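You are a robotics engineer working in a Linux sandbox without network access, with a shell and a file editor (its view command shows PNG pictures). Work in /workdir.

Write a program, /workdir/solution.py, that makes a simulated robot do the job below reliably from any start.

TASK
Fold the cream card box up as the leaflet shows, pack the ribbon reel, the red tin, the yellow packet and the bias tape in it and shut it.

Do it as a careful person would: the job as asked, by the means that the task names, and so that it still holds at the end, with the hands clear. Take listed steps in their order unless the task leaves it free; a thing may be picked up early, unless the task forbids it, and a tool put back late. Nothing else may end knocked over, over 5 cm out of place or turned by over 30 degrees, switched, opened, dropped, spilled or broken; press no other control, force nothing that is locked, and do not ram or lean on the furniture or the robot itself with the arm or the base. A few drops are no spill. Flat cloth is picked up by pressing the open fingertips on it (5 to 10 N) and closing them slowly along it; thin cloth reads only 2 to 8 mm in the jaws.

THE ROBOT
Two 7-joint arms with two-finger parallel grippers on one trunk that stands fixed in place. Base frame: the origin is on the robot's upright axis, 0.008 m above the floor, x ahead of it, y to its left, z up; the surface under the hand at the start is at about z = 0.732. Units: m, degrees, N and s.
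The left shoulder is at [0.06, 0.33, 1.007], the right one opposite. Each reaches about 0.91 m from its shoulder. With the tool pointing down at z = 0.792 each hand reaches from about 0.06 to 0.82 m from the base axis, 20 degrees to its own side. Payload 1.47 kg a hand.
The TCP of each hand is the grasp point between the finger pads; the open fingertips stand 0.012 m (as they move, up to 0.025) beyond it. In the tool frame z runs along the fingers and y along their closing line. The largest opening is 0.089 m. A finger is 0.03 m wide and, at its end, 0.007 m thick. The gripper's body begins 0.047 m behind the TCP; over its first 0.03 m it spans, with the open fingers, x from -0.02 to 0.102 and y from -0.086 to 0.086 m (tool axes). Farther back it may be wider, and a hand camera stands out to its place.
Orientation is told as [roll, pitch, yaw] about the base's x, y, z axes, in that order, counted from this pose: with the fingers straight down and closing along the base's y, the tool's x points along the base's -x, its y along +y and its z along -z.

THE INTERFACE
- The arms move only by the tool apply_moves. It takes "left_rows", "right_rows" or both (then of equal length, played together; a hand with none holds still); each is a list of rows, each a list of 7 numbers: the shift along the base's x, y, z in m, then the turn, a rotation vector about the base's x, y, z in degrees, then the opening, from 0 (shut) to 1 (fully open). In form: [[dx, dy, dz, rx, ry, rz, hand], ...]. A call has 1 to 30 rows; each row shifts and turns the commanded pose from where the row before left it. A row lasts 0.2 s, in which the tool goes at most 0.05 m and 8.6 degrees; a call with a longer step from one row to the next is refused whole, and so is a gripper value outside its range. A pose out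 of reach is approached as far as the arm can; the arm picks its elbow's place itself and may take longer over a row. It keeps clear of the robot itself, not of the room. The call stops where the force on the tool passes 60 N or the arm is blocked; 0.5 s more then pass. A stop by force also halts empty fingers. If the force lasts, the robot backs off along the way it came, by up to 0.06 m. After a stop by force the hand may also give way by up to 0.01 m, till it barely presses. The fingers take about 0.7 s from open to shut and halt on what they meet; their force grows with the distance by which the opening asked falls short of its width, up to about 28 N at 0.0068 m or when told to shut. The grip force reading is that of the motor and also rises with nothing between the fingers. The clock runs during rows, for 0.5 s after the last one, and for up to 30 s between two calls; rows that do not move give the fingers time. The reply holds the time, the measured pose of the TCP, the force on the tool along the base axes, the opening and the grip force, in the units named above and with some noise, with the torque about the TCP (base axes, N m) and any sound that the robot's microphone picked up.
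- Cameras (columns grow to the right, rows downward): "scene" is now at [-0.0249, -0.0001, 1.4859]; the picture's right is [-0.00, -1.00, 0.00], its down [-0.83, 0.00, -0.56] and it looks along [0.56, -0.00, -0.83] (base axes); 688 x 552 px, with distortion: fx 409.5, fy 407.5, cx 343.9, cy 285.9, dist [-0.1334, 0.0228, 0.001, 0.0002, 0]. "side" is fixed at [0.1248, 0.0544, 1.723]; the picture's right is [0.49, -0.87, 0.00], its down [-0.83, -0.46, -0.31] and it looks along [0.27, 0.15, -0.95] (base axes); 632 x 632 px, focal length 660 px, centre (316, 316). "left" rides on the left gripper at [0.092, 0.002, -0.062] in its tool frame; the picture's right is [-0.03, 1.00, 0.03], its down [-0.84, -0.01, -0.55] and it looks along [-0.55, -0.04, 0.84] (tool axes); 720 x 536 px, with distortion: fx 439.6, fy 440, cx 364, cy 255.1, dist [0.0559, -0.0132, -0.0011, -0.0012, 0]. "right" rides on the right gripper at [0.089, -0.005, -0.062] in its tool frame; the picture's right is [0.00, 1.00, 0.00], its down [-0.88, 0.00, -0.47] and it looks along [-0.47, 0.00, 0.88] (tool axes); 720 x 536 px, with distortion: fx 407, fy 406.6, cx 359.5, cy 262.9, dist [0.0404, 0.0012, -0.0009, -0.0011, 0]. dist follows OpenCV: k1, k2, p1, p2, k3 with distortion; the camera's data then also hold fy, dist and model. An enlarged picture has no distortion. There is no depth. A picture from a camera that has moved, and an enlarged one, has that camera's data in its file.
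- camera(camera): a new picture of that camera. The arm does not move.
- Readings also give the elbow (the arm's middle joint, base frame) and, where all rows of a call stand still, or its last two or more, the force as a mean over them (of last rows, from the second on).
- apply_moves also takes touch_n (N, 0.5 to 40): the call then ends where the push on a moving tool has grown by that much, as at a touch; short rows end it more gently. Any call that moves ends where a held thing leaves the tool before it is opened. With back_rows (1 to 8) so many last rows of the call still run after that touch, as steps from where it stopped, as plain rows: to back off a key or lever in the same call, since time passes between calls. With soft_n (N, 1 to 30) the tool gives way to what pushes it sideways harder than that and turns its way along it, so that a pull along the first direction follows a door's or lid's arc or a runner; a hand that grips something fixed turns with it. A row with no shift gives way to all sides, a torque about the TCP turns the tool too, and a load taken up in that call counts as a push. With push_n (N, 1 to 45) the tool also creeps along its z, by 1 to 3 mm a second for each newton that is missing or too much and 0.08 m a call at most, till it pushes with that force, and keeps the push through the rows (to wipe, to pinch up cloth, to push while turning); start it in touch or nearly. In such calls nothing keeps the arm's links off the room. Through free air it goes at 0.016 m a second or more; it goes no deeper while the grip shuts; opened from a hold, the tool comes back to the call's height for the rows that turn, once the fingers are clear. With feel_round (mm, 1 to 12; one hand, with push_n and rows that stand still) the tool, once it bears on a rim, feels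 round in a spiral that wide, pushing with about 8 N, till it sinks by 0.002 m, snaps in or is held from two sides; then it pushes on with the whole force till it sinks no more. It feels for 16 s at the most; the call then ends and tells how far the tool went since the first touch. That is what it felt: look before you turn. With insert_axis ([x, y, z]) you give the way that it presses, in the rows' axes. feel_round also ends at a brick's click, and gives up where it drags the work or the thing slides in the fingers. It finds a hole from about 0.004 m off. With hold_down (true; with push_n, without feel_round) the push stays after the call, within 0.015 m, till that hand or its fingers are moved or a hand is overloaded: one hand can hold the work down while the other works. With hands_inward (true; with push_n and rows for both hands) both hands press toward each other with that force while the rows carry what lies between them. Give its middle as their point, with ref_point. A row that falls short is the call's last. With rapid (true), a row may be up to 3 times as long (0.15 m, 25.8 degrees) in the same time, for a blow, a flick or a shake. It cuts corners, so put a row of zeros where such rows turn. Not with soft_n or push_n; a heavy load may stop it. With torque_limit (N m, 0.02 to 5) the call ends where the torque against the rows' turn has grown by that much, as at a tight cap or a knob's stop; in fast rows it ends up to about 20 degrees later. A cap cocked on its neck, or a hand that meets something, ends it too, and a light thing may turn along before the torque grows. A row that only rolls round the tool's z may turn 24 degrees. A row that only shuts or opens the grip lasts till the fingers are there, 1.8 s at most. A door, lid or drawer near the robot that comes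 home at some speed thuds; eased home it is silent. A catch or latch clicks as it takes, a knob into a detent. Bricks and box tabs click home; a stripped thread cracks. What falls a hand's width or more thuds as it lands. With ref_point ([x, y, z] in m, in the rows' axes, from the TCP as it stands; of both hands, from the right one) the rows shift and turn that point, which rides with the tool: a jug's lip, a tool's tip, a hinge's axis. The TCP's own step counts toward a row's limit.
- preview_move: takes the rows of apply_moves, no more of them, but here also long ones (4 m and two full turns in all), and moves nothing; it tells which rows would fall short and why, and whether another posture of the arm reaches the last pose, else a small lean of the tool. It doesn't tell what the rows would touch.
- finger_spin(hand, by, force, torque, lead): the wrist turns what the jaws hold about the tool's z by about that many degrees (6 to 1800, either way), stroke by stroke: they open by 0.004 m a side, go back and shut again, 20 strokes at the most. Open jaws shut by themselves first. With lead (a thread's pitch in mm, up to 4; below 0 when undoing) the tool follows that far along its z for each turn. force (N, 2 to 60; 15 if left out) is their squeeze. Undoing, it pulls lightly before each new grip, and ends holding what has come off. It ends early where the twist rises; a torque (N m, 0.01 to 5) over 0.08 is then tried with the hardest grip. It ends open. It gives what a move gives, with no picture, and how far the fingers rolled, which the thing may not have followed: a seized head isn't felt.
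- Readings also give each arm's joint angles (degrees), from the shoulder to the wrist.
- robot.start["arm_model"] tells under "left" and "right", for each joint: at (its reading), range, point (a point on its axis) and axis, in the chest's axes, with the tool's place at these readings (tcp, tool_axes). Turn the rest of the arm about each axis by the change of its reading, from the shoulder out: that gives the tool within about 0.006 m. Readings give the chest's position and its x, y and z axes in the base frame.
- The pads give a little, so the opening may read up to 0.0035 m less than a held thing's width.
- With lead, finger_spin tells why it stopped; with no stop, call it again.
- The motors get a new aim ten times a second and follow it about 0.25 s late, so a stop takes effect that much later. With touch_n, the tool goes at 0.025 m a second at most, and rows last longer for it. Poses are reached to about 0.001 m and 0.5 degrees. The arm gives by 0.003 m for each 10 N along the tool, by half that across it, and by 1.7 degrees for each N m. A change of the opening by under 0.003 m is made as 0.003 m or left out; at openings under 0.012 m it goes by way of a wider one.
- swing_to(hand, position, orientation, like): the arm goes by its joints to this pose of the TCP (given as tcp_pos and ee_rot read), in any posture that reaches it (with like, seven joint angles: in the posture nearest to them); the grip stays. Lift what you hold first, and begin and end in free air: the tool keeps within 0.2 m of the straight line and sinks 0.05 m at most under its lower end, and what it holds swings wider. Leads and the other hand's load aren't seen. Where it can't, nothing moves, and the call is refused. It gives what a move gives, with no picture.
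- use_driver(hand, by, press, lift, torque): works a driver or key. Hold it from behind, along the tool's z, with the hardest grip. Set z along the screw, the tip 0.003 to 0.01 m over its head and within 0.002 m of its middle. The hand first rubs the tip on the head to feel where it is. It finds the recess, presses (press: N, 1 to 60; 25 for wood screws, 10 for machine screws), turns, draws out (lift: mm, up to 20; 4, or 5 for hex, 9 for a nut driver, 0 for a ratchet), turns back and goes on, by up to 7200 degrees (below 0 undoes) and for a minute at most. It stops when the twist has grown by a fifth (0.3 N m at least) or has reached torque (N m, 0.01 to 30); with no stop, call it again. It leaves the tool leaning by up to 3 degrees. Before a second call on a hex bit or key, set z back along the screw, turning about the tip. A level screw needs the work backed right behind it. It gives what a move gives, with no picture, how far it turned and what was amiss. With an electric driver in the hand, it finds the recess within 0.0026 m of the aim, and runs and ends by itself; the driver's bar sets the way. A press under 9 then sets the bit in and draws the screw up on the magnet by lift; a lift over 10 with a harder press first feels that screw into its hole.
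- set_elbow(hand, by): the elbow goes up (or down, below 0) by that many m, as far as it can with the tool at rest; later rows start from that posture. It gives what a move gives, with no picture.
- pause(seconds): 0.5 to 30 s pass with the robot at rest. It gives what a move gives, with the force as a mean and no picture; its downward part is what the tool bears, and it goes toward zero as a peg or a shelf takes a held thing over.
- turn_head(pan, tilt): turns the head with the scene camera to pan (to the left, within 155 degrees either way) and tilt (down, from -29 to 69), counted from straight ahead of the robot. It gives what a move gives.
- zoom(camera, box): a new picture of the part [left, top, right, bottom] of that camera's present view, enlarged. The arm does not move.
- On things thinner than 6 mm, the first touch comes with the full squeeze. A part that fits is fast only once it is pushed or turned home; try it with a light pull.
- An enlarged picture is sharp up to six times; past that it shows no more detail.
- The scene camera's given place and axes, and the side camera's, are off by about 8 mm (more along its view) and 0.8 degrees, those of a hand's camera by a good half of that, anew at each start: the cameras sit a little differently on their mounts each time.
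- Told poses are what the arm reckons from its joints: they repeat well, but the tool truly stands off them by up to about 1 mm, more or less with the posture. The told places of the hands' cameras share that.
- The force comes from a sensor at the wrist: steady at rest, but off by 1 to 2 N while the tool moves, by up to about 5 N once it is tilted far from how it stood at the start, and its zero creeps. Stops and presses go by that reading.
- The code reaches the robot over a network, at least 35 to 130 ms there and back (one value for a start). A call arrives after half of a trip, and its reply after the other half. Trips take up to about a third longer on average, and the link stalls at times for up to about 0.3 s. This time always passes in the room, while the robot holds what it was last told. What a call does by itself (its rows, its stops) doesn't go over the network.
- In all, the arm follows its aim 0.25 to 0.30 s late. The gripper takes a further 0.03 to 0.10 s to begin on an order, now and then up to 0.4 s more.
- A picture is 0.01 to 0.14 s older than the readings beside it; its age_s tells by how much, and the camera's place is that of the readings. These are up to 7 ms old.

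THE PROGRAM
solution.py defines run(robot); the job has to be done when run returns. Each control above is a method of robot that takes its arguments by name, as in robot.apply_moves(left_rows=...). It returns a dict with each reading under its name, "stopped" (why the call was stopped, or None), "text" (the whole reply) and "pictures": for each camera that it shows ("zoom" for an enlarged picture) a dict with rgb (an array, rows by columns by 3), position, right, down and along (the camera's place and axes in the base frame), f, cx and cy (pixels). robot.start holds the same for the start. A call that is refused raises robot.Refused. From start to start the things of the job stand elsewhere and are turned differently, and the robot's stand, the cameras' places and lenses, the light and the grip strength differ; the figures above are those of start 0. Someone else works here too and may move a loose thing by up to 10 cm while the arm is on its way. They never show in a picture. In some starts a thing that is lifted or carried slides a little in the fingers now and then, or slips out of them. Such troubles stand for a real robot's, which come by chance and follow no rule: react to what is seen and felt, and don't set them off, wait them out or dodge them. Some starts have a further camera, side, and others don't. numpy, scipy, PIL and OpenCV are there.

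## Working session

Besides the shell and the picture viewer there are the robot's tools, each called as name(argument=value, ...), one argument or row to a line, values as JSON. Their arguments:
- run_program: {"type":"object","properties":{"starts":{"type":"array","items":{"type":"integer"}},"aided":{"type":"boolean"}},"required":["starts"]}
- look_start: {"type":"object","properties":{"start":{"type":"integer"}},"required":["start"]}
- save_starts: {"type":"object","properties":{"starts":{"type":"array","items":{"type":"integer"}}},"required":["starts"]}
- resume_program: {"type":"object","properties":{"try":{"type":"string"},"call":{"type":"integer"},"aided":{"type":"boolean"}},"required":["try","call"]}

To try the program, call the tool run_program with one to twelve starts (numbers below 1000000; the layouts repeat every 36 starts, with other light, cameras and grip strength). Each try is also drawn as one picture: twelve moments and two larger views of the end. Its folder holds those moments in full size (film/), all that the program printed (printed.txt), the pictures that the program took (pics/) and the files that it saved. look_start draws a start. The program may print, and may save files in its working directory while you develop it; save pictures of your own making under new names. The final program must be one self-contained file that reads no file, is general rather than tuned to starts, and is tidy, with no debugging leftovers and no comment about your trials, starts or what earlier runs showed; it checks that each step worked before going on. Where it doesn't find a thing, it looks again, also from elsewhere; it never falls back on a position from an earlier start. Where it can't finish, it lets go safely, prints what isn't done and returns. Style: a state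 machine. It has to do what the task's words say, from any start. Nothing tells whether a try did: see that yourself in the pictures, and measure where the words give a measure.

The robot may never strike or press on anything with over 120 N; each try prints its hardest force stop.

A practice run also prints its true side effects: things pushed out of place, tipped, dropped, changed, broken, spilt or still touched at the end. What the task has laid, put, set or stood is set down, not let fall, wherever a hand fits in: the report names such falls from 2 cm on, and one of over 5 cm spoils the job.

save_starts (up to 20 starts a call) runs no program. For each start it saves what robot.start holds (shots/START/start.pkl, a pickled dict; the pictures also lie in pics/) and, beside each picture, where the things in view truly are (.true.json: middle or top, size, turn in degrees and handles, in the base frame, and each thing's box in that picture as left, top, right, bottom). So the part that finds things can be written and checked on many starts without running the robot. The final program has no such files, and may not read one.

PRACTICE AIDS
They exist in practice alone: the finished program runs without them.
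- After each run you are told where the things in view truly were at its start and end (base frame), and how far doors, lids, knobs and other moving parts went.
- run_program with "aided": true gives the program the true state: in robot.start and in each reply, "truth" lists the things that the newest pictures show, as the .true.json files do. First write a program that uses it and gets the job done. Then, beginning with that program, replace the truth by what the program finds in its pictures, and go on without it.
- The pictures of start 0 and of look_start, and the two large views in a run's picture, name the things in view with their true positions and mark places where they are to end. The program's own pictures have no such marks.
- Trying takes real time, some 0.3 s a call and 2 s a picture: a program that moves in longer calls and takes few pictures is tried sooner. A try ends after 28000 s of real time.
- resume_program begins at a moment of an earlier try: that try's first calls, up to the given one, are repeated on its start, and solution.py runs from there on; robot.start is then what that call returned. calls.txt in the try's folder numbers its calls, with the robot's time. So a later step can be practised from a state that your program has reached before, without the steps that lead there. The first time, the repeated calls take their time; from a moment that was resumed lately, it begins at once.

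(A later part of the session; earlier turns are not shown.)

run_program(
  starts=[1151,1131,1135,1138,1147,1150,1146,1154],
  aided=true,
)

```text
start 1151: the program ran to its end; ended at 109 s after 56 calls; force stops 0; side effects: notion hooks broken; picture: runs/173_start1151/film.png
truly, at the start (base frame, m): cream card box middle [0.605, 0.188, 0.75], turned -12.0 degrees; ribbon reel middle [0.367, -0.092, 0.758], turned -85.0 degrees; cream card box inside top [0.605, 0.19, 0.751], turned -12.0 degrees; red tin middle [0.554, -0.087, 0.757], turned 169.0 degrees; yellow packet middle [0.549, -0.228, 0.757], turned 15.0 degrees; bias tape middle [0.388, 0.013, 0.757], turned -119.0 degrees; cream card box left side middle [0.494, 0.211, 0.75], turned to -0.0 degrees (shut 90.0, open 0.0); cream card box left back ear middle [0.515, 0.316, 0.75], turned to 0.0 degrees (shut 90.0, open 0.0); cream card box left front ear middle [0.473, 0.106, 0.75], turned to -0.0 degrees (shut 90.0, open 0.0); cream card box inner wall middle [0.571, 0.024, 0.75], turned to -0.0 degrees (shut 90.0, open 0.0); cream card box wall top middle [0.577, 0.053, 0.75], turned to -0.0 degrees (shut 90.0, open 0.0); cream card box back wall middle [0.626, 0.294, 0.75], turned to -0.0 degrees (shut 90.0, open 0.0); cream card box left lid wing middle [0.547, 0.419, 0.75], turned to 0.0 degrees (shut 90.0, open 0.0); cream card box front wall middle [0.583, 0.082, 0.75], turned to -0.0 degrees (shut 90.0, open 0.0); cream card box right front ear middle [0.694, 0.06, 0.75], turned to -0.0 degrees (shut 90.0, open 0.0); cream card box lid middle [0.647, 0.395, 0.75], turned to -0.0 degrees (shut 90.0, open 0.0)
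truly, at the end (base frame, m): cream card box middle [0.605, 0.188, 0.75], turned -12.0 degrees; ribbon reel middle [0.367, -0.092, 0.758], turned -85.0 degrees; cream card box inside top [0.605, 0.19, 0.752], turned -12.0 degrees; red tin middle [0.554, -0.087, 0.757], turned 169.0 degrees; yellow packet middle [0.549, -0.227, 0.757], turned 15.0 degrees; bias tape middle [0.387, 0.013, 0.757], turned -119.0 degrees; cream card box left front ear middle [0.473, 0.105, 0.75], turned to 0.0 degrees (shut 90.0, open 0.0); cream card box back wall middle [0.627, 0.294, 0.75], turned to -0.0 degrees (shut 90.0, open 0.0); cream card box lid middle [0.647, 0.395, 0.75], turned to 0.0 degrees (shut 90.0, open 0.0); cream card box inner wall middle [0.571, 0.024, 0.75], turned to -0.0 degrees (shut 90.0, open 0.0); cream card box wall top middle [0.577, 0.053, 0.75], turned to -0.0 degrees (shut 90.0, open 0.0); cream card box right back ear middle [0.737, 0.271, 0.75], turned to 0.0 degrees (shut 90.0, open 0.0); cream card box right lid wing middle [0.748, 0.378, 0.75], turned to 0.0 degrees (shut 90.0, open 0.0); cream card box left back ear middle [0.516, 0.316, 0.75], turned to 0.0 degrees (shut 90.0, open 0.0); cream card box front wall middle [0.583, 0.082, 0.75], turned to 0.0 degrees (shut 90.0, open 0.0); cream card box left lid wing middle [0.548, 0.419, 0.75], turned to 0.0 degrees (shut 90.0, open 0.0)
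truly, parts that move: cream card box left side turns from 90 (shut) to 0 (open) degrees: -0 at the start, -0 to -0 on the way, 0 at the end; cream card box left back ear turns from 90 (shut) to 0 (open) degrees: 0 at the start, 0 to 0 on the way, 0 at the end; cream card box left front ear turns from 90 (shut) to 0 (open) degrees: -0 at the start, -0 to -0 on the way, 0 at the end; cream card box inner wall turns from 90 (shut) to 0 (open) degrees: -0 at the start, -0 to -0 on the way, -0 at the end; cream card box wall top turns from 90 (shut) to 0 (open) degrees: -0 at the start, -0 to -0 on the way, -0 at the end; cream card box back wall turns from 90 (shut) to 0 (open) degrees: -0 at the start, -0 to -0 on the way, -0 at the end; cream card box left lid wing turns from 90 (shut) to 0 (open) degrees: 0 at the start, 0 to 0 on the way, 0 at the end; cream card box front wall turns from 90 (shut) to 0 (open) degrees: -0 at the start, -0 to -0 on the way, 0 at the end

start 1131: the program ran to its end; ended at 149 s after 69 calls; force stops 0; side effects: none; picture: runs/173_start1131/film.png
truly, at the start (base frame, m): cream card box middle [0.582, 0.198, 0.732], turned -53.0 degrees; ribbon reel middle [0.544, -0.199, 0.74], turned 164.0 degrees; cream card box inside top [0.584, 0.199, 0.733], turned -53.0 degrees; red tin middle [0.499, -0.072, 0.739], turned -31.0 degrees; yellow packet middle [0.357, -0.051, 0.739], turned 69.0 degrees; bias tape middle [0.399, -0.133, 0.739], turned -180.0 degrees; cream card box left front ear middle [0.428, 0.223, 0.732], turned to -0.0 degrees (shut 90.0, open 0.0); cream card box wall top middle [0.472, 0.115, 0.732], turned to -0.0 degrees (shut 90.0, open 0.0); cream card box front wall middle [0.496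, 0.133, 0.732], turned to -0.0 degrees (shut 90.0, open 0.0); cream card box inner wall middle [0.449, 0.097, 0.732], turned to -0.0 degrees (shut 90.0, open 0.0); cream card box left side middle [0.514, 0.288, 0.732], turned to -0.0 degrees (shut 90.0, open 0.0); cream card box right front ear middle [0.565, 0.043, 0.732], turned to -0.0 degrees (shut 90.0, open 0.0); cream card box left back ear middle [0.6, 0.353, 0.732], turned to 0.0 degrees (shut 90.0, open 0.0); cream card box right side middle [0.651, 0.108, 0.732], turned to -0.0 degrees (shut 90.0, open 0.0); cream card box back wall middle [0.669, 0.263, 0.732], turned to -0.0 degrees (shut 90.0, open 0.0)
truly, at the end (base frame, m): cream card box middle [0.583, 0.198, 0.732], turned -53.0 degrees; ribbon reel middle [0.544, -0.199, 0.74], turned 164.0 degrees; cream card box inside top [0.584, 0.199, 0.733], turned -53.0 degrees; red tin middle [0.499, -0.072, 0.739], turned -31.0 degrees; yellow packet middle [0.359, -0.051, 0.739], turned 69.0 degrees; bias tape middle [0.399, -0.131, 0.739], turned 180.0 degrees; cream card box back wall middle [0.669, 0.263, 0.732], turned to -0.0 degrees (shut 90.0, open 0.0); cream card box left back ear middle [0.6, 0.353, 0.732], turned to 0.0 degrees (shut 90.0, open 0.0); cream card box lid middle [0.751, 0.325, 0.732], turned to 0.0 degrees (shut 90.0, open 0.0); cream card box left lid wing middle [0.692, 0.409, 0.732], turned to 0.0 degrees (shut 90.0, open 0.0); cream card box left side middle [0.514, 0.288, 0.732], turned to 0.0 degrees (shut 90.0, open 0.0); cream card box right back ear middle [0.737, 0.173, 0.732], turned to 0.0 degrees (shut 90.0, open 0.0); cream card box inner wall middle [0.449, 0.097, 0.732], turned to -0.0 degrees (shut 90.0,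 open 0.0); cream card box right lid wing middle [0.816, 0.246, 0.732], turned to 0.0 degrees (shut 90.0, open 0.0); cream card box right front ear middle [0.565, 0.043, 0.732], turned to 0.0 degrees (shut 90.0, open 0.0); cream card box right side middle [0.651, 0.108, 0.732], turned to 0.0 degrees (shut 90.0, open 0.0)
truly, parts that move: cream card box left front ear turns from 90 (shut) to 0 (open) degrees: -0 at the start, -0 to -0 on the way, 0 at the end; cream card box wall top turns from 90 (shut) to 0 (open) degrees: -0 at the start, -0 to -0 on the way, -0 at the end; cream card box front wall turns from 90 (shut) to 0 (open) degrees: -0 at the start, -0 to -0 on the way, 0 at the end; cream card box inner wall turns from 90 (shut) to 0 (open) degrees: -0 at the start, -0 to -0 on the way, -0 at the end; cream card box left side turns from 90 (shut) to 0 (open) degrees: -0 at the start, -0 to -0 on the way, 0 at the end; cream card box right front ear turns from 90 (shut) to 0 (open) degrees: -0 at the start, -0 to -0 on the way, 0 at the end; cream card box left back ear turns from 90 (shut) to 0 (open) degrees: 0 at the start, 0 to 0 on the way, 0 at the end; cream card box right side turns from 90 (shut) to 0 (open) degrees: -0 at the start, -0 to -0 on the way, 0 at the end

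start 1135: the program ran to its end; ended at 106 s after 56 calls; force stops 0; side effects: notion hooks broken; picture: runs/173_start1135/film.png
truly, at the start (base frame, m): cream card box middle [0.439, 0.161, 0.742], turned 6.0 degrees; ribbon reel middle [0.43, -0.151, 0.751], turned 91.0 degrees; cream card box inside top [0.439, 0.163, 0.744], turned 6.0 degrees; red tin middle [0.376, -0.062, 0.75], turned -77.0 degrees; yellow packet middle [0.511, -0.095, 0.75], turned -133.0 degrees; bias tape middle [0.622, -0.059, 0.75], turned -65.0 degrees; cream card box right side middle [0.552, 0.173, 0.742], turned to -0.0 degrees (shut 90.0, open 0.0); cream card box back wall middle [0.428, 0.269, 0.742], turned to -0.0 degrees (shut 90.0, open 0.0); cream card box right back ear middle [0.541, 0.28, 0.742], turned to 0.0 degrees (shut 90.0, open 0.0); cream card box front wall middle [0.451, 0.053, 0.742], turned to -0.0 degrees (shut 90.0, open 0.0); cream card box left side middle [0.327, 0.15, 0.742], turned to -0.0 degrees (shut 90.0, open 0.0); cream card box right front ear middle [0.563, 0.066, 0.742], turned to -0.0 degrees (shut 90.0, open 0.0); cream card box wall top middle [0.454, 0.024, 0.742], turned to -0.0 degrees (shut 90.0, open 0.0); cream card box left back ear middle [0.316, 0.257, 0.742], turned to 0.0 degrees (shut 90.0, open 0.0); cream card box inner wall middle [0.457, -0.005, 0.742], turned to -0.0 degrees (shut 90.0, open 0.0); cream card box left front ear middle [0.338, 0.043, 0.742], turned to -0.0 degrees (shut 90.0, open 0.0)
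truly, at the end (base frame, m): cream card box middle [0.44, 0.161, 0.743], turned 6.0 degrees; ribbon reel middle [0.43, -0.151, 0.751], turned 91.0 degrees; cream card box inside top [0.439, 0.163, 0.744], turned 6.0 degrees; red tin middle [0.376, -0.062, 0.75], turned -77.0 degrees; yellow packet middle [0.512, -0.096, 0.75], turned -133.0 degrees; bias tape middle [0.622, -0.059, 0.75], turned -66.0 degrees; cream card box right front ear middle [0.563, 0.066, 0.743], turned to 0.0 degrees (shut 90.0, open 0.0); cream card box back wall middle [0.428, 0.269, 0.743], turned to 0.0 degrees (shut 90.0, open 0.0); cream card box inner wall middle [0.457, -0.006, 0.743], turned to -0.0 degrees (shut 90.0, open 0.0); cream card box wall top middle [0.454, 0.024, 0.743], turned to -0.0 degrees (shut 90.0, open 0.0); cream card box lid middle [0.418, 0.371, 0.743], turned to -0.0 degrees (shut 90.0, open 0.0); cream card box left back ear middle [0.316, 0.257, 0.743], turned to 0.0 degrees (shut 90.0, open 0.0); cream card box front wall middle [0.451, 0.053, 0.743], turned to 0.0 degrees (shut 90.0, open 0.0); cream card box left lid wing middle [0.316, 0.364, 0.743], turned to 0.0 degrees (shut 90.0, open 0.0); cream card box right back ear middle [0.541, 0.28, 0.743], turned to 0.0 degrees (shut 90.0, open 0.0); cream card box left side middle [0.327, 0.15, 0.743], turned to 0.0 degrees (shut 90.0, open 0.0)
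truly, parts that move: cream card box right side turns from 90 (shut) to 0 (open) degrees: -0 at the start, -0 to -0 on the way, 0 at the end; cream card box back wall turns from 90 (shut) to 0 (open) degrees: -0 at the start, -0 to -0 on the way, 0 at the end; cream card box right back ear turns from 90 (shut) to 0 (open) degrees: 0 at the start, 0 to 0 on the way, 0 at the end; cream card box front wall turns from 90 (shut) to 0 (open) degrees: -0 at the start, -0 to -0 on the way, 0 at the end; cream card box left side turns from 90 (shut) to 0 (open) degrees: -0 at the start, -0 to -0 on the way, 0 at the end; cream card box right front ear turns from 90 (shut) to 0 (open) degrees: -0 at the start, -0 to -0 on the way, 0 at the end; cream card box wall top turns from 90 (shut) to 0 (open) degrees: -0 at the start, -0 to -0 on the way, -0 at the end; cream card box left back ear turns from 90 (shut) to 0 (open) degrees: 0 at the start, 0 to 0 on the way, 0 at the end

start 1138: the program ran to its end; ended at 137 s after 66 calls; force stops 0; side effects: none; picture: runs/173_start1138/film.png
truly, at the start (base frame, m): cream card box middle [0.445, 0.124, 0.734], turned -7.0 degrees; ribbon reel middle [0.332, -0.173, 0.742], turned -69.0 degrees; cream card box inside top [0.445, 0.126, 0.736], turned -7.0 degrees; red tin middle [0.593, -0.119, 0.741], turned 35.0 degrees; yellow packet middle [0.392, -0.145, 0.741], turned -53.0 degrees; bias tape middle [0.491, -0.148, 0.741], turned -74.0 degrees; cream card box front wall middle [0.432, 0.016, 0.734], turned to -0.0 degrees (shut 90.0, open 0.0); cream card box wall top middle [0.429, -0.013, 0.734], turned to -0.0 degrees (shut 90.0, open 0.0); cream card box right side middle [0.557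, 0.111, 0.734], turned to -0.0 degrees (shut 90.0, open 0.0); cream card box right front ear middle [0.545, 0.004, 0.734], turned to -0.0 degrees (shut 90.0, open 0.0); cream card box inner wall middle [0.426, -0.043, 0.734], turned to -0.0 degrees (shut 90.0, open 0.0); cream card box left side middle [0.332, 0.137, 0.734], turned to -0.0 degrees (shut 90.0, open 0.0); cream card box left front ear middle [0.32, 0.03, 0.734], turned to -0.0 degrees (shut 90.0, open 0.0); cream card box back wall middle [0.457, 0.231, 0.734], turned to -0.0 degrees (shut 90.0, open 0.0); cream card box right back ear middle [0.569, 0.218, 0.734], turned to 0.0 degrees (shut 90.0, open 0.0); cream card box left back ear middle [0.345, 0.244, 0.734], turned to 0.0 degrees (shut 90.0, open 0.0)
truly, at the end (base frame, m): cream card box middle [0.445, 0.124, 0.734], turned -7.0 degrees; ribbon reel middle [0.331, -0.174, 0.742], turned -70.0 degrees; cream card box inside top [0.445, 0.126, 0.736], turned -7.0 degrees; red tin middle [0.593, -0.119, 0.741], turned 35.0 degrees; yellow packet middle [0.39, -0.147, 0.741], turned -53.0 degrees; bias tape middle [0.489, -0.148, 0.741], turned -74.0 degrees; cream card box inner wall middle [0.426, -0.043, 0.734], turned to -0.0 degrees (shut 90.0, open 0.0); cream card box wall top middle [0.429, -0.013, 0.734], turned to -0.0 degrees (shut 90.0, open 0.0); cream card box right front ear middle [0.545, 0.004, 0.734], turned to -0.0 degrees (shut 90.0, open 0.0); cream card box back wall middle [0.457, 0.231, 0.734], turned to 0.0 degrees (shut 90.0, open 0.0); cream card box front wall middle [0.432, 0.016, 0.734], turned to -0.0 degrees (shut 90.0, open 0.0); cream card box lid middle [0.469, 0.334, 0.734], turned to -0.0 degrees (shut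 90.0, open 0.0); cream card box left back ear middle [0.345, 0.244, 0.734], turned to 0.0 degrees (shut 90.0, open 0.0); cream card box left lid wing middle [0.367, 0.349, 0.734], turned to 0.0 degrees (shut 90.0, open 0.0); cream card box right back ear middle [0.569, 0.218, 0.734], turned to 0.0 degrees (shut 90.0, open 0.0); cream card box right lid wing middle [0.571, 0.325, 0.734], turned to -0.0 degrees (shut 90.0, open 0.0)
truly, parts that move: cream card box front wall turns from 90 (shut) to 0 (open) degrees: -0 at the start, -0 to -0 on the way, -0 at the end; cream card box wall top turns from 90 (shut) to 0 (open) degrees: -0 at the start, -0 to -0 on the way, -0 at the end; cream card box right side turns from 90 (shut) to 0 (open) degrees: -0 at the start, -0 to -0 on the way, 0 at the end; cream card box right front ear turns from 90 (shut) to 0 (open) degrees: -0 at the start, -0 to -0 on the way, -0 at the end; cream card box inner wall turns from 90 (shut) to 0 (open) degrees: -0 at the start, -0 to -0 on the way, -0 at the end; cream card box left side turns from 90 (shut) to 0 (open) degrees: -0 at the start, -0 to -0 on the way, 0 at the end; cream card box left front ear turns from 90 (shut) to 0 (open) degrees: -0 at the start, -0 to -0 on the way, -0 at the end; cream card box back wall turns from 90 (shut) to 0 (open) degrees: -0 at the start, -0 to -0 on the way, 0 at the end

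start 1147: the program ran to its end; ended at 132 s after 67 calls; force stops 0; side effects: none; picture: runs/173_start1147/film.png
truly, at the start (base frame, m): cream card box middle [0.474, 0.109, 0.739], turned 11.0 degrees; ribbon reel middle [0.457, -0.121, 0.748], turned 83.0 degrees; cream card box inside top [0.474, 0.111, 0.741], turned 11.0 degrees; red tin middle [0.577, -0.229, 0.747], turned -110.0 degrees; yellow packet middle [0.48, -0.236, 0.747], turned -163.0 degrees; bias tape middle [0.345, -0.244, 0.747], turned -7.0 degrees; cream card box right side middle [0.585, 0.132, 0.739], turned to -0.0 degrees (shut 90.0, open 0.0); cream card box front wall middle [0.496, 0.003, 0.739], turned to -0.0 degrees (shut 90.0, open 0.0); cream card box right front ear middle [0.606, 0.026, 0.739], turned to -0.0 degrees (shut 90.0, open 0.0); cream card box wall top middle [0.501, -0.026, 0.739], turned to -0.0 degrees (shut 90.0, open 0.0); cream card box inner wall middle [0.507, -0.055, 0.739], turned to -0.0 degrees (shut 90.0, open 0.0); cream card box back wall middle [0.453, 0.215, 0.739], turned to -0.0 degrees (shut 90.0, open 0.0); cream card box left side middle [0.363, 0.087, 0.739], turned to -0.0 degrees (shut 90.0, open 0.0); cream card box right back ear middle [0.564, 0.237, 0.739], turned to 0.0 degrees (shut 90.0, open 0.0); cream card box left front ear middle [0.385, -0.018, 0.739], turned to -0.0 degrees (shut 90.0, open 0.0); leaflet middle [0.785, 0.117, 0.87], turned -94.0 degrees
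truly, at the end (base frame, m): cream card box middle [0.475, 0.109, 0.739], turned 11.0 degrees; ribbon reel middle [0.457, -0.121, 0.748], turned 83.0 degrees; cream card box inside top [0.475, 0.11, 0.741], turned 11.0 degrees; red tin middle [0.577, -0.229, 0.747], turned -110.0 degrees; yellow packet middle [0.48, -0.238, 0.747], turned -163.0 degrees; bias tape middle [0.344, -0.246, 0.747], turned -7.0 degrees; cream card box back wall middle [0.453, 0.215, 0.739], turned to -0.0 degrees (shut 90.0, open 0.0); cream card box lid middle [0.433, 0.316, 0.739], turned to 0.0 degrees (shut 90.0, open 0.0); cream card box left back ear middle [0.343, 0.192, 0.739], turned to 0.0 degrees (shut 90.0, open 0.0); cream card box left lid wing middle [0.332, 0.299, 0.739], turned to 0.0 degrees (shut 90.0, open 0.0); cream card box right back ear middle [0.564, 0.236, 0.739], turned to 0.0 degrees (shut 90.0, open 0.0); cream card box right lid wing middle [0.533, 0.339, 0.739], turned to 0.0 degrees (shut 90.0, open 0.0); cream card box left front ear middle [0.385, -0.019, 0.739], turned to 0.0 degrees (shut 90.0, open 0.0); cream card box left side middle [0.364, 0.086, 0.739], turned to 0.0 degrees (shut 90.0, open 0.0); cream card box lid flap middle [0.414, 0.412, 0.739], turned to 0.0 degrees (shut 90.0, open 0.0); cream card box right side middle [0.586, 0.131, 0.739], turned to 0.0 degrees (shut 90.0, open 0.0)
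truly, parts that move: cream card box right side turns from 90 (shut) to 0 (open) degrees: -0 at the start, -0 to -0 on the way, 0 at the end; cream card box front wall turns from 90 (shut) to 0 (open) degrees: -0 at the start, -0 to -0 on the way, 0 at the end; cream card box right front ear turns from 90 (shut) to 0 (open) degrees: -0 at the start, -0 to -0 on the way, 0 at the end; cream card box wall top turns from 90 (shut) to 0 (open) degrees: -0 at the start, -0 to -0 on the way, -0 at the end; cream card box inner wall turns from 90 (shut) to 0 (open) degrees: -0 at the start, -0 to -0 on the way, -0 at the end; cream card box back wall turns from 90 (shut) to 0 (open) degrees: -0 at the start, -0 to -0 on the way, -0 at the end; cream card box left side turns from 90 (shut) to 0 (open) degrees: -0 at the start, -0 to -0 on the way, 0 at the end; cream card box right back ear turns from 90 (shut) to 0 (open) degrees: 0 at the start, 0 to 0 on the way, 0 at the end

start 1150: the program ran to its end; ended at 130 s after 66 calls; force stops 0; side effects: none; picture: runs/173_start1150/film.png
truly, at the start (base frame, m): cream card box middle [0.413, 0.151, 0.733], turned 13.0 degrees; ribbon reel middle [0.53, -0.082, 0.742], turned -133.0 degrees; cream card box inside top [0.413, 0.153, 0.734], turned 13.0 degrees; red tin middle [0.357, -0.206, 0.74], turned -50.0 degrees; yellow packet middle [0.478, -0.18, 0.74], turned -26.0 degrees; bias tape middle [0.282, -0.149, 0.741], turned 116.0 degrees; cream card box back wall middle [0.389, 0.257, 0.733], turned to -0.0 degrees (shut 90.0, open 0.0); cream card box right side middle [0.523, 0.176, 0.733], turned to -0.0 degrees (shut 90.0, open 0.0); cream card box right back ear middle [0.5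, 0.281, 0.733], turned to 0.0 degrees (shut 90.0, open 0.0); cream card box left side middle [0.303, 0.126, 0.733], turned to -0.0 degrees (shut 90.0, open 0.0); cream card box left back ear middle [0.279, 0.231, 0.733], turned to 0.0 degrees (shut 90.0, open 0.0); cream card box front wall middle [0.437, 0.046, 0.733], turned to -0.0 degrees (shut 90.0, open 0.0); cream card box lid middle [0.367, 0.357, 0.733], turned to 0.0 degrees (shut 90.0, open 0.0); cream card box right front ear middle [0.547, 0.071, 0.733], turned to -0.0 degrees (shut 90.0, open 0.0); cream card box wall top middle [0.443, 0.016, 0.733], turned to -0.0 degrees (shut 90.0, open 0.0); cream card box left front ear middle [0.326, 0.021, 0.733], turned to -0.0 degrees (shut 90.0, open 0.0)
truly, at the end (base frame, m): cream card box middle [0.413, 0.151, 0.733], turned 13.0 degrees; ribbon reel middle [0.53, -0.082, 0.742], turned -133.0 degrees; cream card box inside top [0.413, 0.153, 0.734], turned 13.0 degrees; red tin middle [0.357, -0.206, 0.74], turned -50.0 degrees; yellow packet middle [0.478, -0.181, 0.74], turned -27.0 degrees; bias tape middle [0.282, -0.149, 0.741], turned 116.0 degrees; cream card box back wall middle [0.389, 0.257, 0.733], turned to 0.0 degrees (shut 90.0, open 0.0); cream card box left front ear middle [0.326, 0.021, 0.733], turned to -0.0 degrees (shut 90.0, open 0.0); cream card box lid middle [0.367, 0.357, 0.733], turned to -0.0 degrees (shut 90.0, open 0.0); cream card box left back ear middle [0.279, 0.231, 0.733], turned to 0.0 degrees (shut 90.0, open 0.0); cream card box left lid wing middle [0.266, 0.338, 0.733], turned to -0.0 degrees (shut 90.0, open 0.0); cream card box right back ear middle [0.5, 0.281, 0.733], turned to 0.0 degrees (shut 90.0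, open 0.0); cream card box inner wall middle [0.45, -0.012, 0.733], turned to 0.0 degrees (shut 90.0, open 0.0); cream card box right lid wing middle [0.466, 0.383, 0.733], turned to -0.0 degrees (shut 90.0, open 0.0); cream card box wall top middle [0.443, 0.016, 0.733], turned to 0.0 degrees (shut 90.0, open 0.0); cream card box left side middle [0.303, 0.126, 0.733], turned to 0.0 degrees (shut 90.0, open 0.0)
truly, parts that move: cream card box back wall turns from 90 (shut) to 0 (open) degrees: -0 at the start, -0 to -0 on the way, 0 at the end; cream card box right side turns from 90 (shut) to 0 (open) degrees: -0 at the start, -0 to -0 on the way, 0 at the end; cream card box right back ear turns from 90 (shut) to 0 (open) degrees: 0 at the start, 0 to 0 on the way, 0 at the end; cream card box left side turns from 90 (shut) to 0 (open) degrees: -0 at the start, -0 to -0 on the way, 0 at the end; cream card box left back ear turns from 90 (shut) to 0 (open) degrees: 0 at the start, 0 to 0 on the way, 0 at the end; cream card box front wall turns from 90 (shut) to 0 (open) degrees: -0 at the start, -0 to -0 on the way, -0 at the end; cream card box lid turns from 90 (shut) to 0 (open) degrees: 0 at the start, 0 to 0 on the way, -0 at the end; cream card box right front ear turns from 90 (shut) to 0 (open) degrees: -0 at the start, -0 to -0 on the way, -0 at the end

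start 1146: the program ran to its end; ended at 108 s after 57 calls; force stops 0; side effects: notion hooks broken; picture: runs/173_start1146/film.png
truly, at the start (base frame, m): cream card box middle [0.515, 0.163, 0.738], turned 31.0 degrees; ribbon reel middle [0.65, -0.173, 0.746], turned 179.0 degrees; cream card box inside top [0.514, 0.164, 0.739], turned 31.0 degrees; red tin middle [0.511, -0.152, 0.745], turned 54.0 degrees; yellow packet middle [0.583, -0.066, 0.745], turned -35.0 degrees; bias tape middle [0.725, -0.116, 0.745], turned -21.0 degrees; cream card box left back ear middle [0.363, 0.195, 0.738], turned to 0.0 degrees (shut 90.0, open 0.0); cream card box back wall middle [0.459, 0.255, 0.738], turned to -0.0 degrees (shut 90.0, open 0.0); cream card box left side middle [0.419, 0.103, 0.738], turned to -0.0 degrees (shut 90.0, open 0.0); cream card box left lid wing middle [0.316, 0.292, 0.738], turned to 0.0 degrees (shut 90.0, open 0.0); cream card box lid middle [0.405, 0.343, 0.738], turned to 0.0 degrees (shut 90.0, open 0.0); cream card box left front ear middle [0.475, 0.012, 0.738], turned to -0.0 degrees (shut 90.0, open 0.0); cream card box right back ear middle [0.555, 0.313, 0.738], turned to 0.0 degrees (shut 90.0, open 0.0); cream card box right side middle [0.612, 0.222, 0.738], turned to -0.0 degrees (shut 90.0, open 0.0); cream card box front wall middle [0.572, 0.07, 0.738], turned to -0.0 degrees (shut 90.0, open 0.0); cream card box right lid wing middle [0.49, 0.399, 0.738], turned to 0.0 degrees (shut 90.0, open 0.0)
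truly, at the end (base frame, m): cream card box middle [0.516, 0.163, 0.738], turned 31.0 degrees; ribbon reel middle [0.65, -0.173, 0.746], turned 179.0 degrees; cream card box inside top [0.515, 0.164, 0.739], turned 31.0 degrees; red tin middle [0.511, -0.152, 0.745], turned 54.0 degrees; yellow packet middle [0.585, -0.065, 0.745], turned -35.0 degrees; bias tape middle [0.725, -0.116, 0.745], turned -21.0 degrees; cream card box back wall middle [0.459, 0.255, 0.738], turned to -0.0 degrees (shut 90.0, open 0.0); cream card box inner wall middle [0.603, 0.02, 0.738], turned to -0.0 degrees (shut 90.0, open 0.0); cream card box lid middle [0.405, 0.343, 0.738], turned to 0.0 degrees (shut 90.0, open 0.0); cream card box left back ear middle [0.363, 0.195, 0.738], turned to 0.0 degrees (shut 90.0, open 0.0); cream card box left lid wing middle [0.316, 0.292, 0.738], turned to 0.0 degrees (shut 90.0, open 0.0); cream card box wall top middle [0.588, 0.045, 0.738], turned to -0.0 degrees (shut 90.0, open 0.0); cream card box right back ear middle [0.556, 0.313, 0.738], turned to 0.0 degrees (shut 90.0, open 0.0); cream card box right lid wing middle [0.491, 0.399, 0.738], turned to 0.0 degrees (shut 90.0, open 0.0); cream card box left side middle [0.419, 0.104, 0.738], turned to 0.0 degrees (shut 90.0, open 0.0); cream card box front wall middle [0.572, 0.07, 0.738], turned to 0.0 degrees (shut 90.0, open 0.0)
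truly, parts that move: cream card box left back ear turns from 90 (shut) to 0 (open) degrees: 0 at the start, 0 to 0 on the way, 0 at the end; cream card box back wall turns from 90 (shut) to 0 (open) degrees: -0 at the start, -0 to -0 on the way, -0 at the end; cream card box left side turns from 90 (shut) to 0 (open) degrees: -0 at the start, -0 to -0 on the way, 0 at the end; cream card box left lid wing turns from 90 (shut) to 0 (open) degrees: 0 at the start, 0 to 0 on the way, 0 at the end; cream card box lid turns from 90 (shut) to 0 (open) degrees: 0 at the start, 0 to 0 on the way, 0 at the end; cream card box left front ear turns from 90 (shut) to 0 (open) degrees: -0 at the start, -0 to -0 on the way, 0 at the end; cream card box right back ear turns from 90 (shut) to 0 (open) degrees: 0 at the start, 0 to 0 on the way, 0 at the end; cream card box right side turns from 90 (shut) to 0 (open) degrees: -0 at the start, -0 to -0 on the way, 0 at the end

start 1154: the program ran to its end; ended at 136 s after 68 calls; force stops 0; side effects: none; picture: runs/173_start1154/film.png
truly, at the start (base frame, m): cream card box middle [0.477, 0.15, 0.741], turned -21.0 degrees; ribbon reel middle [0.411, -0.101, 0.75], turned -56.0 degrees; cream card box inside top [0.478, 0.152, 0.743], turned -21.0 degrees; red tin middle [0.637, -0.136, 0.749], turned -115.0 degrees; yellow packet middle [0.664, -0.063, 0.748], turned -173.0 degrees; bias tape middle [0.553, -0.077, 0.749], turned -84.0 degrees; cream card box left side middle [0.371, 0.19, 0.741], turned to -0.0 degrees (shut 90.0, open 0.0); cream card box left back ear middle [0.409, 0.291, 0.741], turned to 0.0 degrees (shut 90.0, open 0.0); cream card box back wall middle [0.515, 0.251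, 0.741], turned to -0.0 degrees (shut 90.0, open 0.0); cream card box left front ear middle [0.333, 0.09, 0.741], turned to -0.0 degrees (shut 90.0, open 0.0); cream card box front wall middle [0.439, 0.049, 0.741], turned to -0.0 degrees (shut 90.0, open 0.0); cream card box left lid wing middle [0.457, 0.387, 0.741], turned to 0.0 degrees (shut 90.0, open 0.0); cream card box wall top middle [0.428, 0.021, 0.741], turned to -0.0 degrees (shut 90.0, open 0.0); cream card box lid middle [0.552, 0.348, 0.741], turned to 0.0 degrees (shut 90.0, open 0.0); cream card box right side middle [0.583, 0.11, 0.741], turned to -0.0 degrees (shut 90.0, open 0.0); cream card box right back ear middle [0.621, 0.211, 0.741], turned to 0.0 degrees (shut 90.0, open 0.0)
truly, at the end (base frame, m): cream card box middle [0.477, 0.15, 0.741], turned -21.0 degrees; ribbon reel middle [0.411, -0.101, 0.75], turned -56.0 degrees; cream card box inside top [0.478, 0.152, 0.743], turned -21.0 degrees; red tin middle [0.637, -0.136, 0.749], turned -115.0 degrees; yellow packet middle [0.664, -0.062, 0.748], turned -172.0 degrees; bias tape middle [0.554, -0.077, 0.749], turned -84.0 degrees; cream card box right front ear middle [0.545, 0.009, 0.741], turned to -0.0 degrees (shut 90.0, open 0.0); cream card box inner wall middle [0.418, -0.007, 0.741], turned to 0.0 degrees (shut 90.0, open 0.0); cream card box wall top middle [0.428, 0.021, 0.741], turned to 0.0 degrees (shut 90.0, open 0.0); cream card box back wall middle [0.515, 0.251, 0.741], turned to 0.0 degrees (shut 90.0, open 0.0); cream card box front wall middle [0.439, 0.049, 0.741], turned to -0.0 degrees (shut 90.0, open 0.0); cream card box lid middle [0.552, 0.348, 0.741], turned to -0.0 degrees (shut 90.0, open 0.0); cream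 card box right side middle [0.583, 0.11, 0.741], turned to 0.0 degrees (shut 90.0, open 0.0); cream card box left back ear middle [0.409, 0.291, 0.741], turned to 0.0 degrees (shut 90.0, open 0.0); cream card box left lid wing middle [0.457, 0.387, 0.741], turned to 0.0 degrees (shut 90.0, open 0.0); cream card box right back ear middle [0.621, 0.211, 0.741], turned to 0.0 degrees (shut 90.0, open 0.0)
truly, parts that move: cream card box left side turns from 90 (shut) to 0 (open) degrees: -0 at the start, -0 to -0 on the way, 0 at the end; cream card box left back ear turns from 90 (shut) to 0 (open) degrees: 0 at the start, 0 to 0 on the way, 0 at the end; cream card box back wall turns from 90 (shut) to 0 (open) degrees: -0 at the start, -0 to -0 on the way, 0 at the end; cream card box left front ear turns from 90 (shut) to 0 (open) degrees: -0 at the start, -0 to -0 on the way, -0 at the end; cream card box front wall turns from 90 (shut) to 0 (open) degrees: -0 at the start, -0 to -0 on the way, -0 at the end; cream card box left lid wing turns from 90 (shut) to 0 (open) degrees: 0 at the start, 0 to 0 on the way, 0 at the end; cream card box wall top turns from 90 (shut) to 0 (open) degrees: -0 at the start, -0 to -0 on the way, 0 at the end; cream card box lid turns from 90 (shut) to 0 (open) degrees: 0 at the start, 0 to 0 on the way, -0 at the end
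```

```bash
cd /workdir && grep -H "^CR\|Traceback" runs/173*/log.txt | sed 's/runs.173_start//; s/.log.txt:CR//'
```

```text
1131 yellow packet true 38 seen 39.0: 0.0|0.0|0.1 0.6|0.4|1.6 1.2|0.4|2.4 1.8|0.4|4.0 2.4|0.4|4.9 3.0|0.4|7.7 3.6|0.8|8.8 4.2|0.8|10.8 4.8|0.8|13.3 5.4|0.8|13.2 6.0|0.8|14.3 6.6|0.8|16.1 7.2|0.8|20.1 7.8|1.2|25.8 8.4|1.2|25.4
1131 bias tape true 31 seen 31.0: 0.0|-0.2|0.9 0.6|-0.2|2.5 1.2|-0.2|6.0 1.8|-0.2|6.5 2.4|-0.2|8.0 3.0|-0.2|10.6 3.6|-0.2|13.0 4.2|-0.2|13.3 4.8|-0.2|17.0 5.4|-0.2|16.2 6.0|-0.2|21.2 6.6|-0.2|26.4 7.2|-0.2|26.9 7.8|-0.2|27.1 8.4|-0.2|27.3
1135 yellow packet true 39 seen 40.0: 0.0|0.2|0.0 0.6|0.6|1.3 1.2|0.6|2.4 1.8|1.8|0.1 CRACK
1135 bias tape true 36 seen 37.0: 0.0|-0.5|1.1 0.6|-0.5|2.6 1.2|-0.5|5.4 1.8|-0.5|6.0 2.4|-0.5|8.5 3.0|-0.5|10.3 3.6|-0.5|13.5 4.2|-0.5|16.1 4.8|-0.5|19.0 5.4|-0.5|16.8 6.0|-0.5|21.5 6.6|-0.5|27.1 7.2|-0.5|27.3 7.8|-0.5|26.7 8.4|-0.5|27.3
1138 yellow packet true 38 seen 39.2: 0.0|-0.1|0.1 0.6|0.3|1.6 1.2|0.3|2.3 1.8|0.3|3.1 2.4|0.9|5.1 3.0|0.9|7.5 3.6|0.9|7.8 4.2|0.9|10.1 4.8|0.9|12.6 5.4|1.3|15.4 6.0|0.9|15.7 6.6|1.3|16.9 7.2|1.3|20.6 7.8|1.3|25.9 8.4|1.3|25.7
1138 bias tape true 33 seen 33.0: 0.0|-0.3|0.7 0.6|-0.3|2.5 1.2|-0.3|2.7 1.8|-0.3|5.5 2.4|-0.3|7.8 3.0|-0.3|10.7 3.6|-0.3|10.8 4.2|-0.3|13.9 4.8|-0.3|16.4 5.4|-0.3|16.2 6.0|-0.3|21.4 6.6|-0.3|27.3 7.2|-0.3|27.0 7.8|-0.3|26.7 8.4|-0.3|27.4
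1146 yellow packet true 35 seen 36.9: 0.0|-0.2|0.4 0.6|0.2|1.7 1.2|0.2|2.1 1.8|-1.5|0.0 CRACK
1146 bias tape true 32 seen 32.0: 0.0|0.1|0.1 0.6|0.5|1.5 1.2|0.5|3.3 1.8|0.5|2.3 2.4|0.5|4.9 3.0|0.5|5.2 3.6|0.5|7.9 4.2|0.5|8.3 4.8|0.5|10.9 5.4|0.5|14.0 6.0|0.5|15.2 6.6|0.5|15.5 7.2|0.5|15.7 7.8|0.5|16.3 8.4|0.5|21.3
1147 yellow packet true 33 seen 35.0: 0.0|-0.3|0.6 0.6|-0.3|2.3 1.2|-0.3|2.9 1.8|-0.3|5.0 2.4|-0.3|4.8 3.0|-0.3|8.0 3.6|-0.3|10.8 4.2|-0.3|11.4 4.8|0.1|13.1 5.4|0.1|14.8 6.0|0.1|15.4 6.6|0.1|16.6 7.2|0.1|21.3 7.8|0.1|26.6 8.4|0.1|26.7
1147 bias tape true 35 seen 34.6: 0.0|0.2|0.1 0.6|0.2|0.1 1.2|0.6|0.9 1.8|0.6|2.5 2.4|0.6|4.9 3.0|0.6|5.8 3.6|0.6|7.3 4.2|0.6|10.2 4.8|0.6|11.2 5.4|0.6|13.5 6.0|0.6|15.8 6.6|0.6|15.1 7.2|0.6|16.3 7.8|0.6|21.8 8.4|0.6|26.6
1150 yellow packet true 37 seen 38.6: 0.0|0.3|0.5 0.6|0.3|1.8 1.2|0.3|2.9 1.8|0.3|3.5 2.4|0.3|5.7 3.0|0.3|7.8 3.6|0.3|8.3 4.2|0.3|10.2 4.8|0.3|13.2 5.4|0.3|13.2 6.0|0.6|14.9 6.6|0.6|14.7 7.2|0.6|16.8 7.8|0.6|20.7 8.4|0.6|26.2
1150 bias tape true 35 seen 35.4: 0.0|0.3|0.0 0.6|0.3|2.5 1.2|0.3|2.8 1.8|0.3|3.4 2.4|0.3|4.8 3.0|0.3|7.3 3.6|0.3|8.7 4.2|0.3|10.6 4.8|0.3|13.8 5.4|0.3|13.6 6.0|0.3|15.5 6.6|0.3|15.5 7.2|0.3|21.0 7.8|0.3|21.0 8.4|0.3|26.4
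1151 yellow packet true 37 seen 38.7: 0.0|-0.2|0.6 0.6|0.3|1.1 1.2|0.3|2.2 1.8|2.2|0.2 CRACK
1151 bias tape true 36 seen 36.5: 0.0|-0.3|0.2 0.6|-0.3|2.2 1.2|-0.3|5.5 1.8|-0.3|6.1 2.4|-0.3|7.4 3.0|-0.3|11.1 3.6|-0.3|10.9 4.2|-0.3|13.9 4.8|-0.3|16.5 5.4|-0.3|15.7 6.0|-0.3|20.9 6.6|-0.3|21.4 7.2|-0.3|26.9 7.8|-0.3|26.4 8.4|-0.3|27.1
1154 yellow packet true 38 seen 39.6: 0.0|0.0|0.6 0.6|0.0|2.2 1.2|0.0|2.6 1.8|0.0|4.5 2.4|0.0|5.5 3.0|0.0|7.4 3.6|0.0|11.3 4.2|0.0|13.0 4.8|0.0|13.9 5.4|0.4|14.5 6.0|0.4|15.8 6.6|0.4|16.5 7.2|0.4|21.0 7.8|0.4|26.4 8.4|0.4|26.9
1154 bias tape true 33 seen 33.7: 0.0|0.3|0.1 0.6|0.3|0.1 1.2|0.3|1.8 1.8|0.3|6.1 2.4|0.3|4.2 3.0|0.3|8.1 3.6|0.3|10.6 4.2|0.3|10.8 4.8|0.3|13.5 5.4|0.3|15.3 6.0|0.3|14.9 6.6|0.3|16.4 7.2|0.3|21.0 7.8|0.3|27.0 8.4|0.3|26.7
```

```bash
cd /workdir && for s in 1151 1135 1146; do grep -m1 "_crush" runs/173_start$s/log.txt | cut -c1-100; done; sed -n '24,34p' runs/173_start1146/calls.txt | tr '\n' ';'; echo;  sed -n '24,34p' runs/173_start1135/calls.txt | tr '\n' ';'; echo; sed -n '24,34p' runs/173_start1151/calls.txt | tr '\n' ';'; echo; sed -n '24,44p' runs/173_start1150/calls.txt | tr '\n' ';'; echo; sed -n '322,334p' runs/172_start1151/calls.txt | tr '\n' ';'
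```

```text
26 _crush:1865  r(25.9,-417.3,8.2) w62.7 F(-0.1,-0.0,-0.1)
26 _crush:1865  r(44.2,-263.9,8.0) w63.8 F(-0.0,-0.1,-0.4)
27 _crush:1865  r(-62.4,-228.6,7.5) w60.8 F(0.2,-0.1,-0.2)
24 46.7 s apply_moves;25 47.9 s apply_moves;26 48.0 s camera;27 51.2 s apply_moves;28 53.4 s apply_moves;29 55.5 s apply_moves;30 57.7 s apply_moves;31 60.3 s apply_moves;32 61.9 s apply_moves;33 63.2 s apply_moves;34 65.2 s apply_moves;
24 45.8 s apply_moves;25 45.8 s camera;26 48.9 s apply_moves;27 51.2 s apply_moves;28 53.2 s apply_moves;29 55.2 s apply_moves;30 57.7 s apply_moves;31 59.3 s apply_moves;32 60.6 s apply_moves;33 64.8 s apply_moves;34 65.7 s apply_moves;
24 49.1 s apply_moves;25 49.2 s camera;26 52.3 s apply_moves;27 54.5 s apply_moves;28 56.5 s apply_moves;29 58.5 s apply_moves;30 60.9 s apply_moves;31 62.5 s apply_moves;32 63.7 s apply_moves;33 66.7 s apply_moves;34 67.5 s apply_moves;
24 45.5 s camera;25 48.9 s apply_moves;26 51.1 s apply_moves;27 53.2 s apply_moves;28 55.2 s apply_moves;29 57.7 s apply_moves;30 60.0 s apply_moves;31 62.0 s apply_moves;32 64.1 s apply_moves;33 66.1 s apply_moves;34 68.4 s apply_moves;35 70.7 s apply_moves;36 72.9 s apply_moves;37 75.2 s apply_moves;38 77.2 s apply_moves;39 79.5 s apply_moves;40 81.5 s apply_moves;41 83.4 s apply_moves;42 84.7 s apply_moves;43 86.9 s apply_moves;44 87.8 s apply_moves;
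322 686.4 s apply_moves;323 688.6 s apply_moves;324 690.8 s apply_moves;325 692.9 s apply_moves;326 695.0 s apply_moves;327 697.1 s apply_moves;328 699.1 s apply_moves;329 701.1 s apply_moves;330 703.3 s apply_moves;331 706.2 s apply_moves;332 708.9 s apply_moves;
```

```bash
cd /workdir && cat > dev/probe.py <<'E'
import numpy as np
def run(robot):
    w=[1000*min(t['size'][:2]) for t in robot.start["truth"] if 'packet' in t['name']][0]
    t0=robot.start['time_s']; out=''
    for d in DEPTHS:
        r = robot.apply_moves(right_rows=[[0,0,0,0,0,0,o/88.9] for o in [w+12]*2+[max(w-d+4,w+1)]*3+[w-d]*4])
        out+=' %.1f|%.1f|%.1f|%.1fs'%(d, w-1000*r["right_width"], r["right_grasp_force"], r['time_s']-t0); t0=r['time_s']
        if "crack" in str(r.get("heard")): out+=' CRACK '+str(r['stopped'])[:20]; break
    print(out)
E
(cat dev/probe.py; echo "DEPTHS=[3,3,3,3.5,3.5,3.5,4,4,4,4.5,4.5,5,5,5.5,5.5,6,6,6.5,7,7.5,8,9]") > solution.py
```

```text
(no output)
```

resume_program(
  try="173_start1151",
  call=26,
  aided=true,
)

```text
start 1151: the program ran to its end; ended at 106 s after 18 calls; force stops 0; side effects: notion hooks broken; notion hooks is still touched; picture: runs/174_start1151/film.png
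truly, at the start (base frame, m): cream card box middle [0.605, 0.188, 0.75], turned -12.0 degrees; ribbon reel middle [0.367, -0.092, 0.758], turned -85.0 degrees; cream card box inside top [0.605, 0.19, 0.751], turned -12.0 degrees; red tin middle [0.554, -0.087, 0.757], turned 169.0 degrees; yellow packet middle [0.549, -0.228, 0.757], turned 15.0 degrees; bias tape middle [0.388, 0.013, 0.757], turned -119.0 degrees; cream card box left side middle [0.494, 0.211, 0.75], turned to -0.0 degrees (shut 90.0, open 0.0); cream card box left back ear middle [0.515, 0.316, 0.75], turned to 0.0 degrees (shut 90.0, open 0.0); cream card box left front ear middle [0.473, 0.106, 0.75], turned to -0.0 degrees (shut 90.0, open 0.0); cream card box inner wall middle [0.571, 0.024, 0.75], turned to -0.0 degrees (shut 90.0, open 0.0); cream card box wall top middle [0.577, 0.053, 0.75], turned to -0.0 degrees (shut 90.0, open 0.0); cream card box back wall middle [0.626, 0.294, 0.75], turned to -0.0 degrees (shut 90.0, open 0.0); cream card box left lid wing middle [0.547, 0.419, 0.75], turned to 0.0 degrees (shut 90.0, open 0.0); cream card box front wall middle [0.583, 0.082, 0.75], turned to -0.0 degrees (shut 90.0, open 0.0); cream card box right front ear middle [0.694, 0.06, 0.75], turned to -0.0 degrees (shut 90.0, open 0.0); cream card box lid middle [0.647, 0.395, 0.75], turned to -0.0 degrees (shut 90.0, open 0.0)
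truly, at the end (base frame, m): cream card box middle [0.605, 0.188, 0.75], turned -12.0 degrees; ribbon reel middle [0.367, -0.092, 0.758], turned -85.0 degrees; cream card box inside top [0.605, 0.19, 0.752], turned -12.0 degrees; red tin middle [0.554, -0.087, 0.757], turned 169.0 degrees; yellow packet middle [0.55, -0.227, 0.757], turned 16.0 degrees; bias tape middle [0.388, 0.013, 0.757], turned -119.0 degrees; cream card box back wall middle [0.627, 0.294, 0.75], turned to -0.0 degrees (shut 90.0, open 0.0); cream card box lid middle [0.647, 0.395, 0.75], turned to 0.0 degrees (shut 90.0, open 0.0); cream card box right back ear middle [0.737, 0.271, 0.75], turned to 0.0 degrees (shut 90.0, open 0.0); cream card box right lid wing middle [0.748, 0.378, 0.75], turned to 0.0 degrees (shut 90.0, open 0.0); cream card box left back ear middle [0.516, 0.316, 0.75], turned to 0.0 degrees (shut 90.0, open 0.0); cream card box left lid wing middle [0.548, 0.419, 0.75], turned to 0.0 degrees (shut 90.0, open 0.0); cream card box inner wall middle [0.571, 0.024, 0.75], turned to -0.0 degrees (shut 90.0, open 0.0); cream card box lid flap middle [0.667, 0.491, 0.75], turned to 0.0 degrees (shut 90.0, open 0.0); cream card box right side middle [0.716, 0.165, 0.75], turned to 0.0 degrees (shut 90.0, open 0.0); cream card box left side middle [0.494, 0.211, 0.75], turned to 0.0 degrees (shut 90.0, open 0.0)
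truly, parts that move: cream card box left side turns from 90 (shut) to 0 (open) degrees: -0 at the start, -0 to -0 on the way, 0 at the end; cream card box left back ear turns from 90 (shut) to 0 (open) degrees: 0 at the start, 0 to 0 on the way, 0 at the end; cream card box left front ear turns from 90 (shut) to 0 (open) degrees: -0 at the start, -0 to -0 on the way, 0 at the end; cream card box inner wall turns from 90 (shut) to 0 (open) degrees: -0 at the start, -0 to -0 on the way, -0 at the end; cream card box wall top turns from 90 (shut) to 0 (open) degrees: -0 at the start, -0 to -0 on the way, -0 at the end; cream card box back wall turns from 90 (shut) to 0 (open) degrees: -0 at the start, -0 to -0 on the way, -0 at the end; cream card box left lid wing turns from 90 (shut) to 0 (open) degrees: 0 at the start, 0 to 0 on the way, 0 at the end; cream card box front wall turns from 90 (shut) to 0 (open) degrees: -0 at the start, -0 to -0 on the way, 0 at the end
 3.0|0.9|6.1|2.8s 3.0|0.9|6.0|2.8s 3.0|0.9|5.9|2.8s 3.5|1.4|6.3|3.0s 3.5|1.4|5.5|3.0s 3.5|1.4|4.8|3.0s 4.0|1.8|7.6|3.0s 4.0|1.8|6.0|3.0s 4.0|1.8|5.4|3.0s 4.5|2.2|7.1|3.0s 4.5|2.2|6.9|3.1s 5.0|2.2|7.4|3.1s 5.0|2.7|7.3|3.0s 5.5|2.7|7.3|3.0s 5.5|2.9|7.8|3.0s 6.0|2.9|7.4|3.0s 6.0|2.9|8.1|3.1s 6.5|4.2|8.7|3.0s CRACK None
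```

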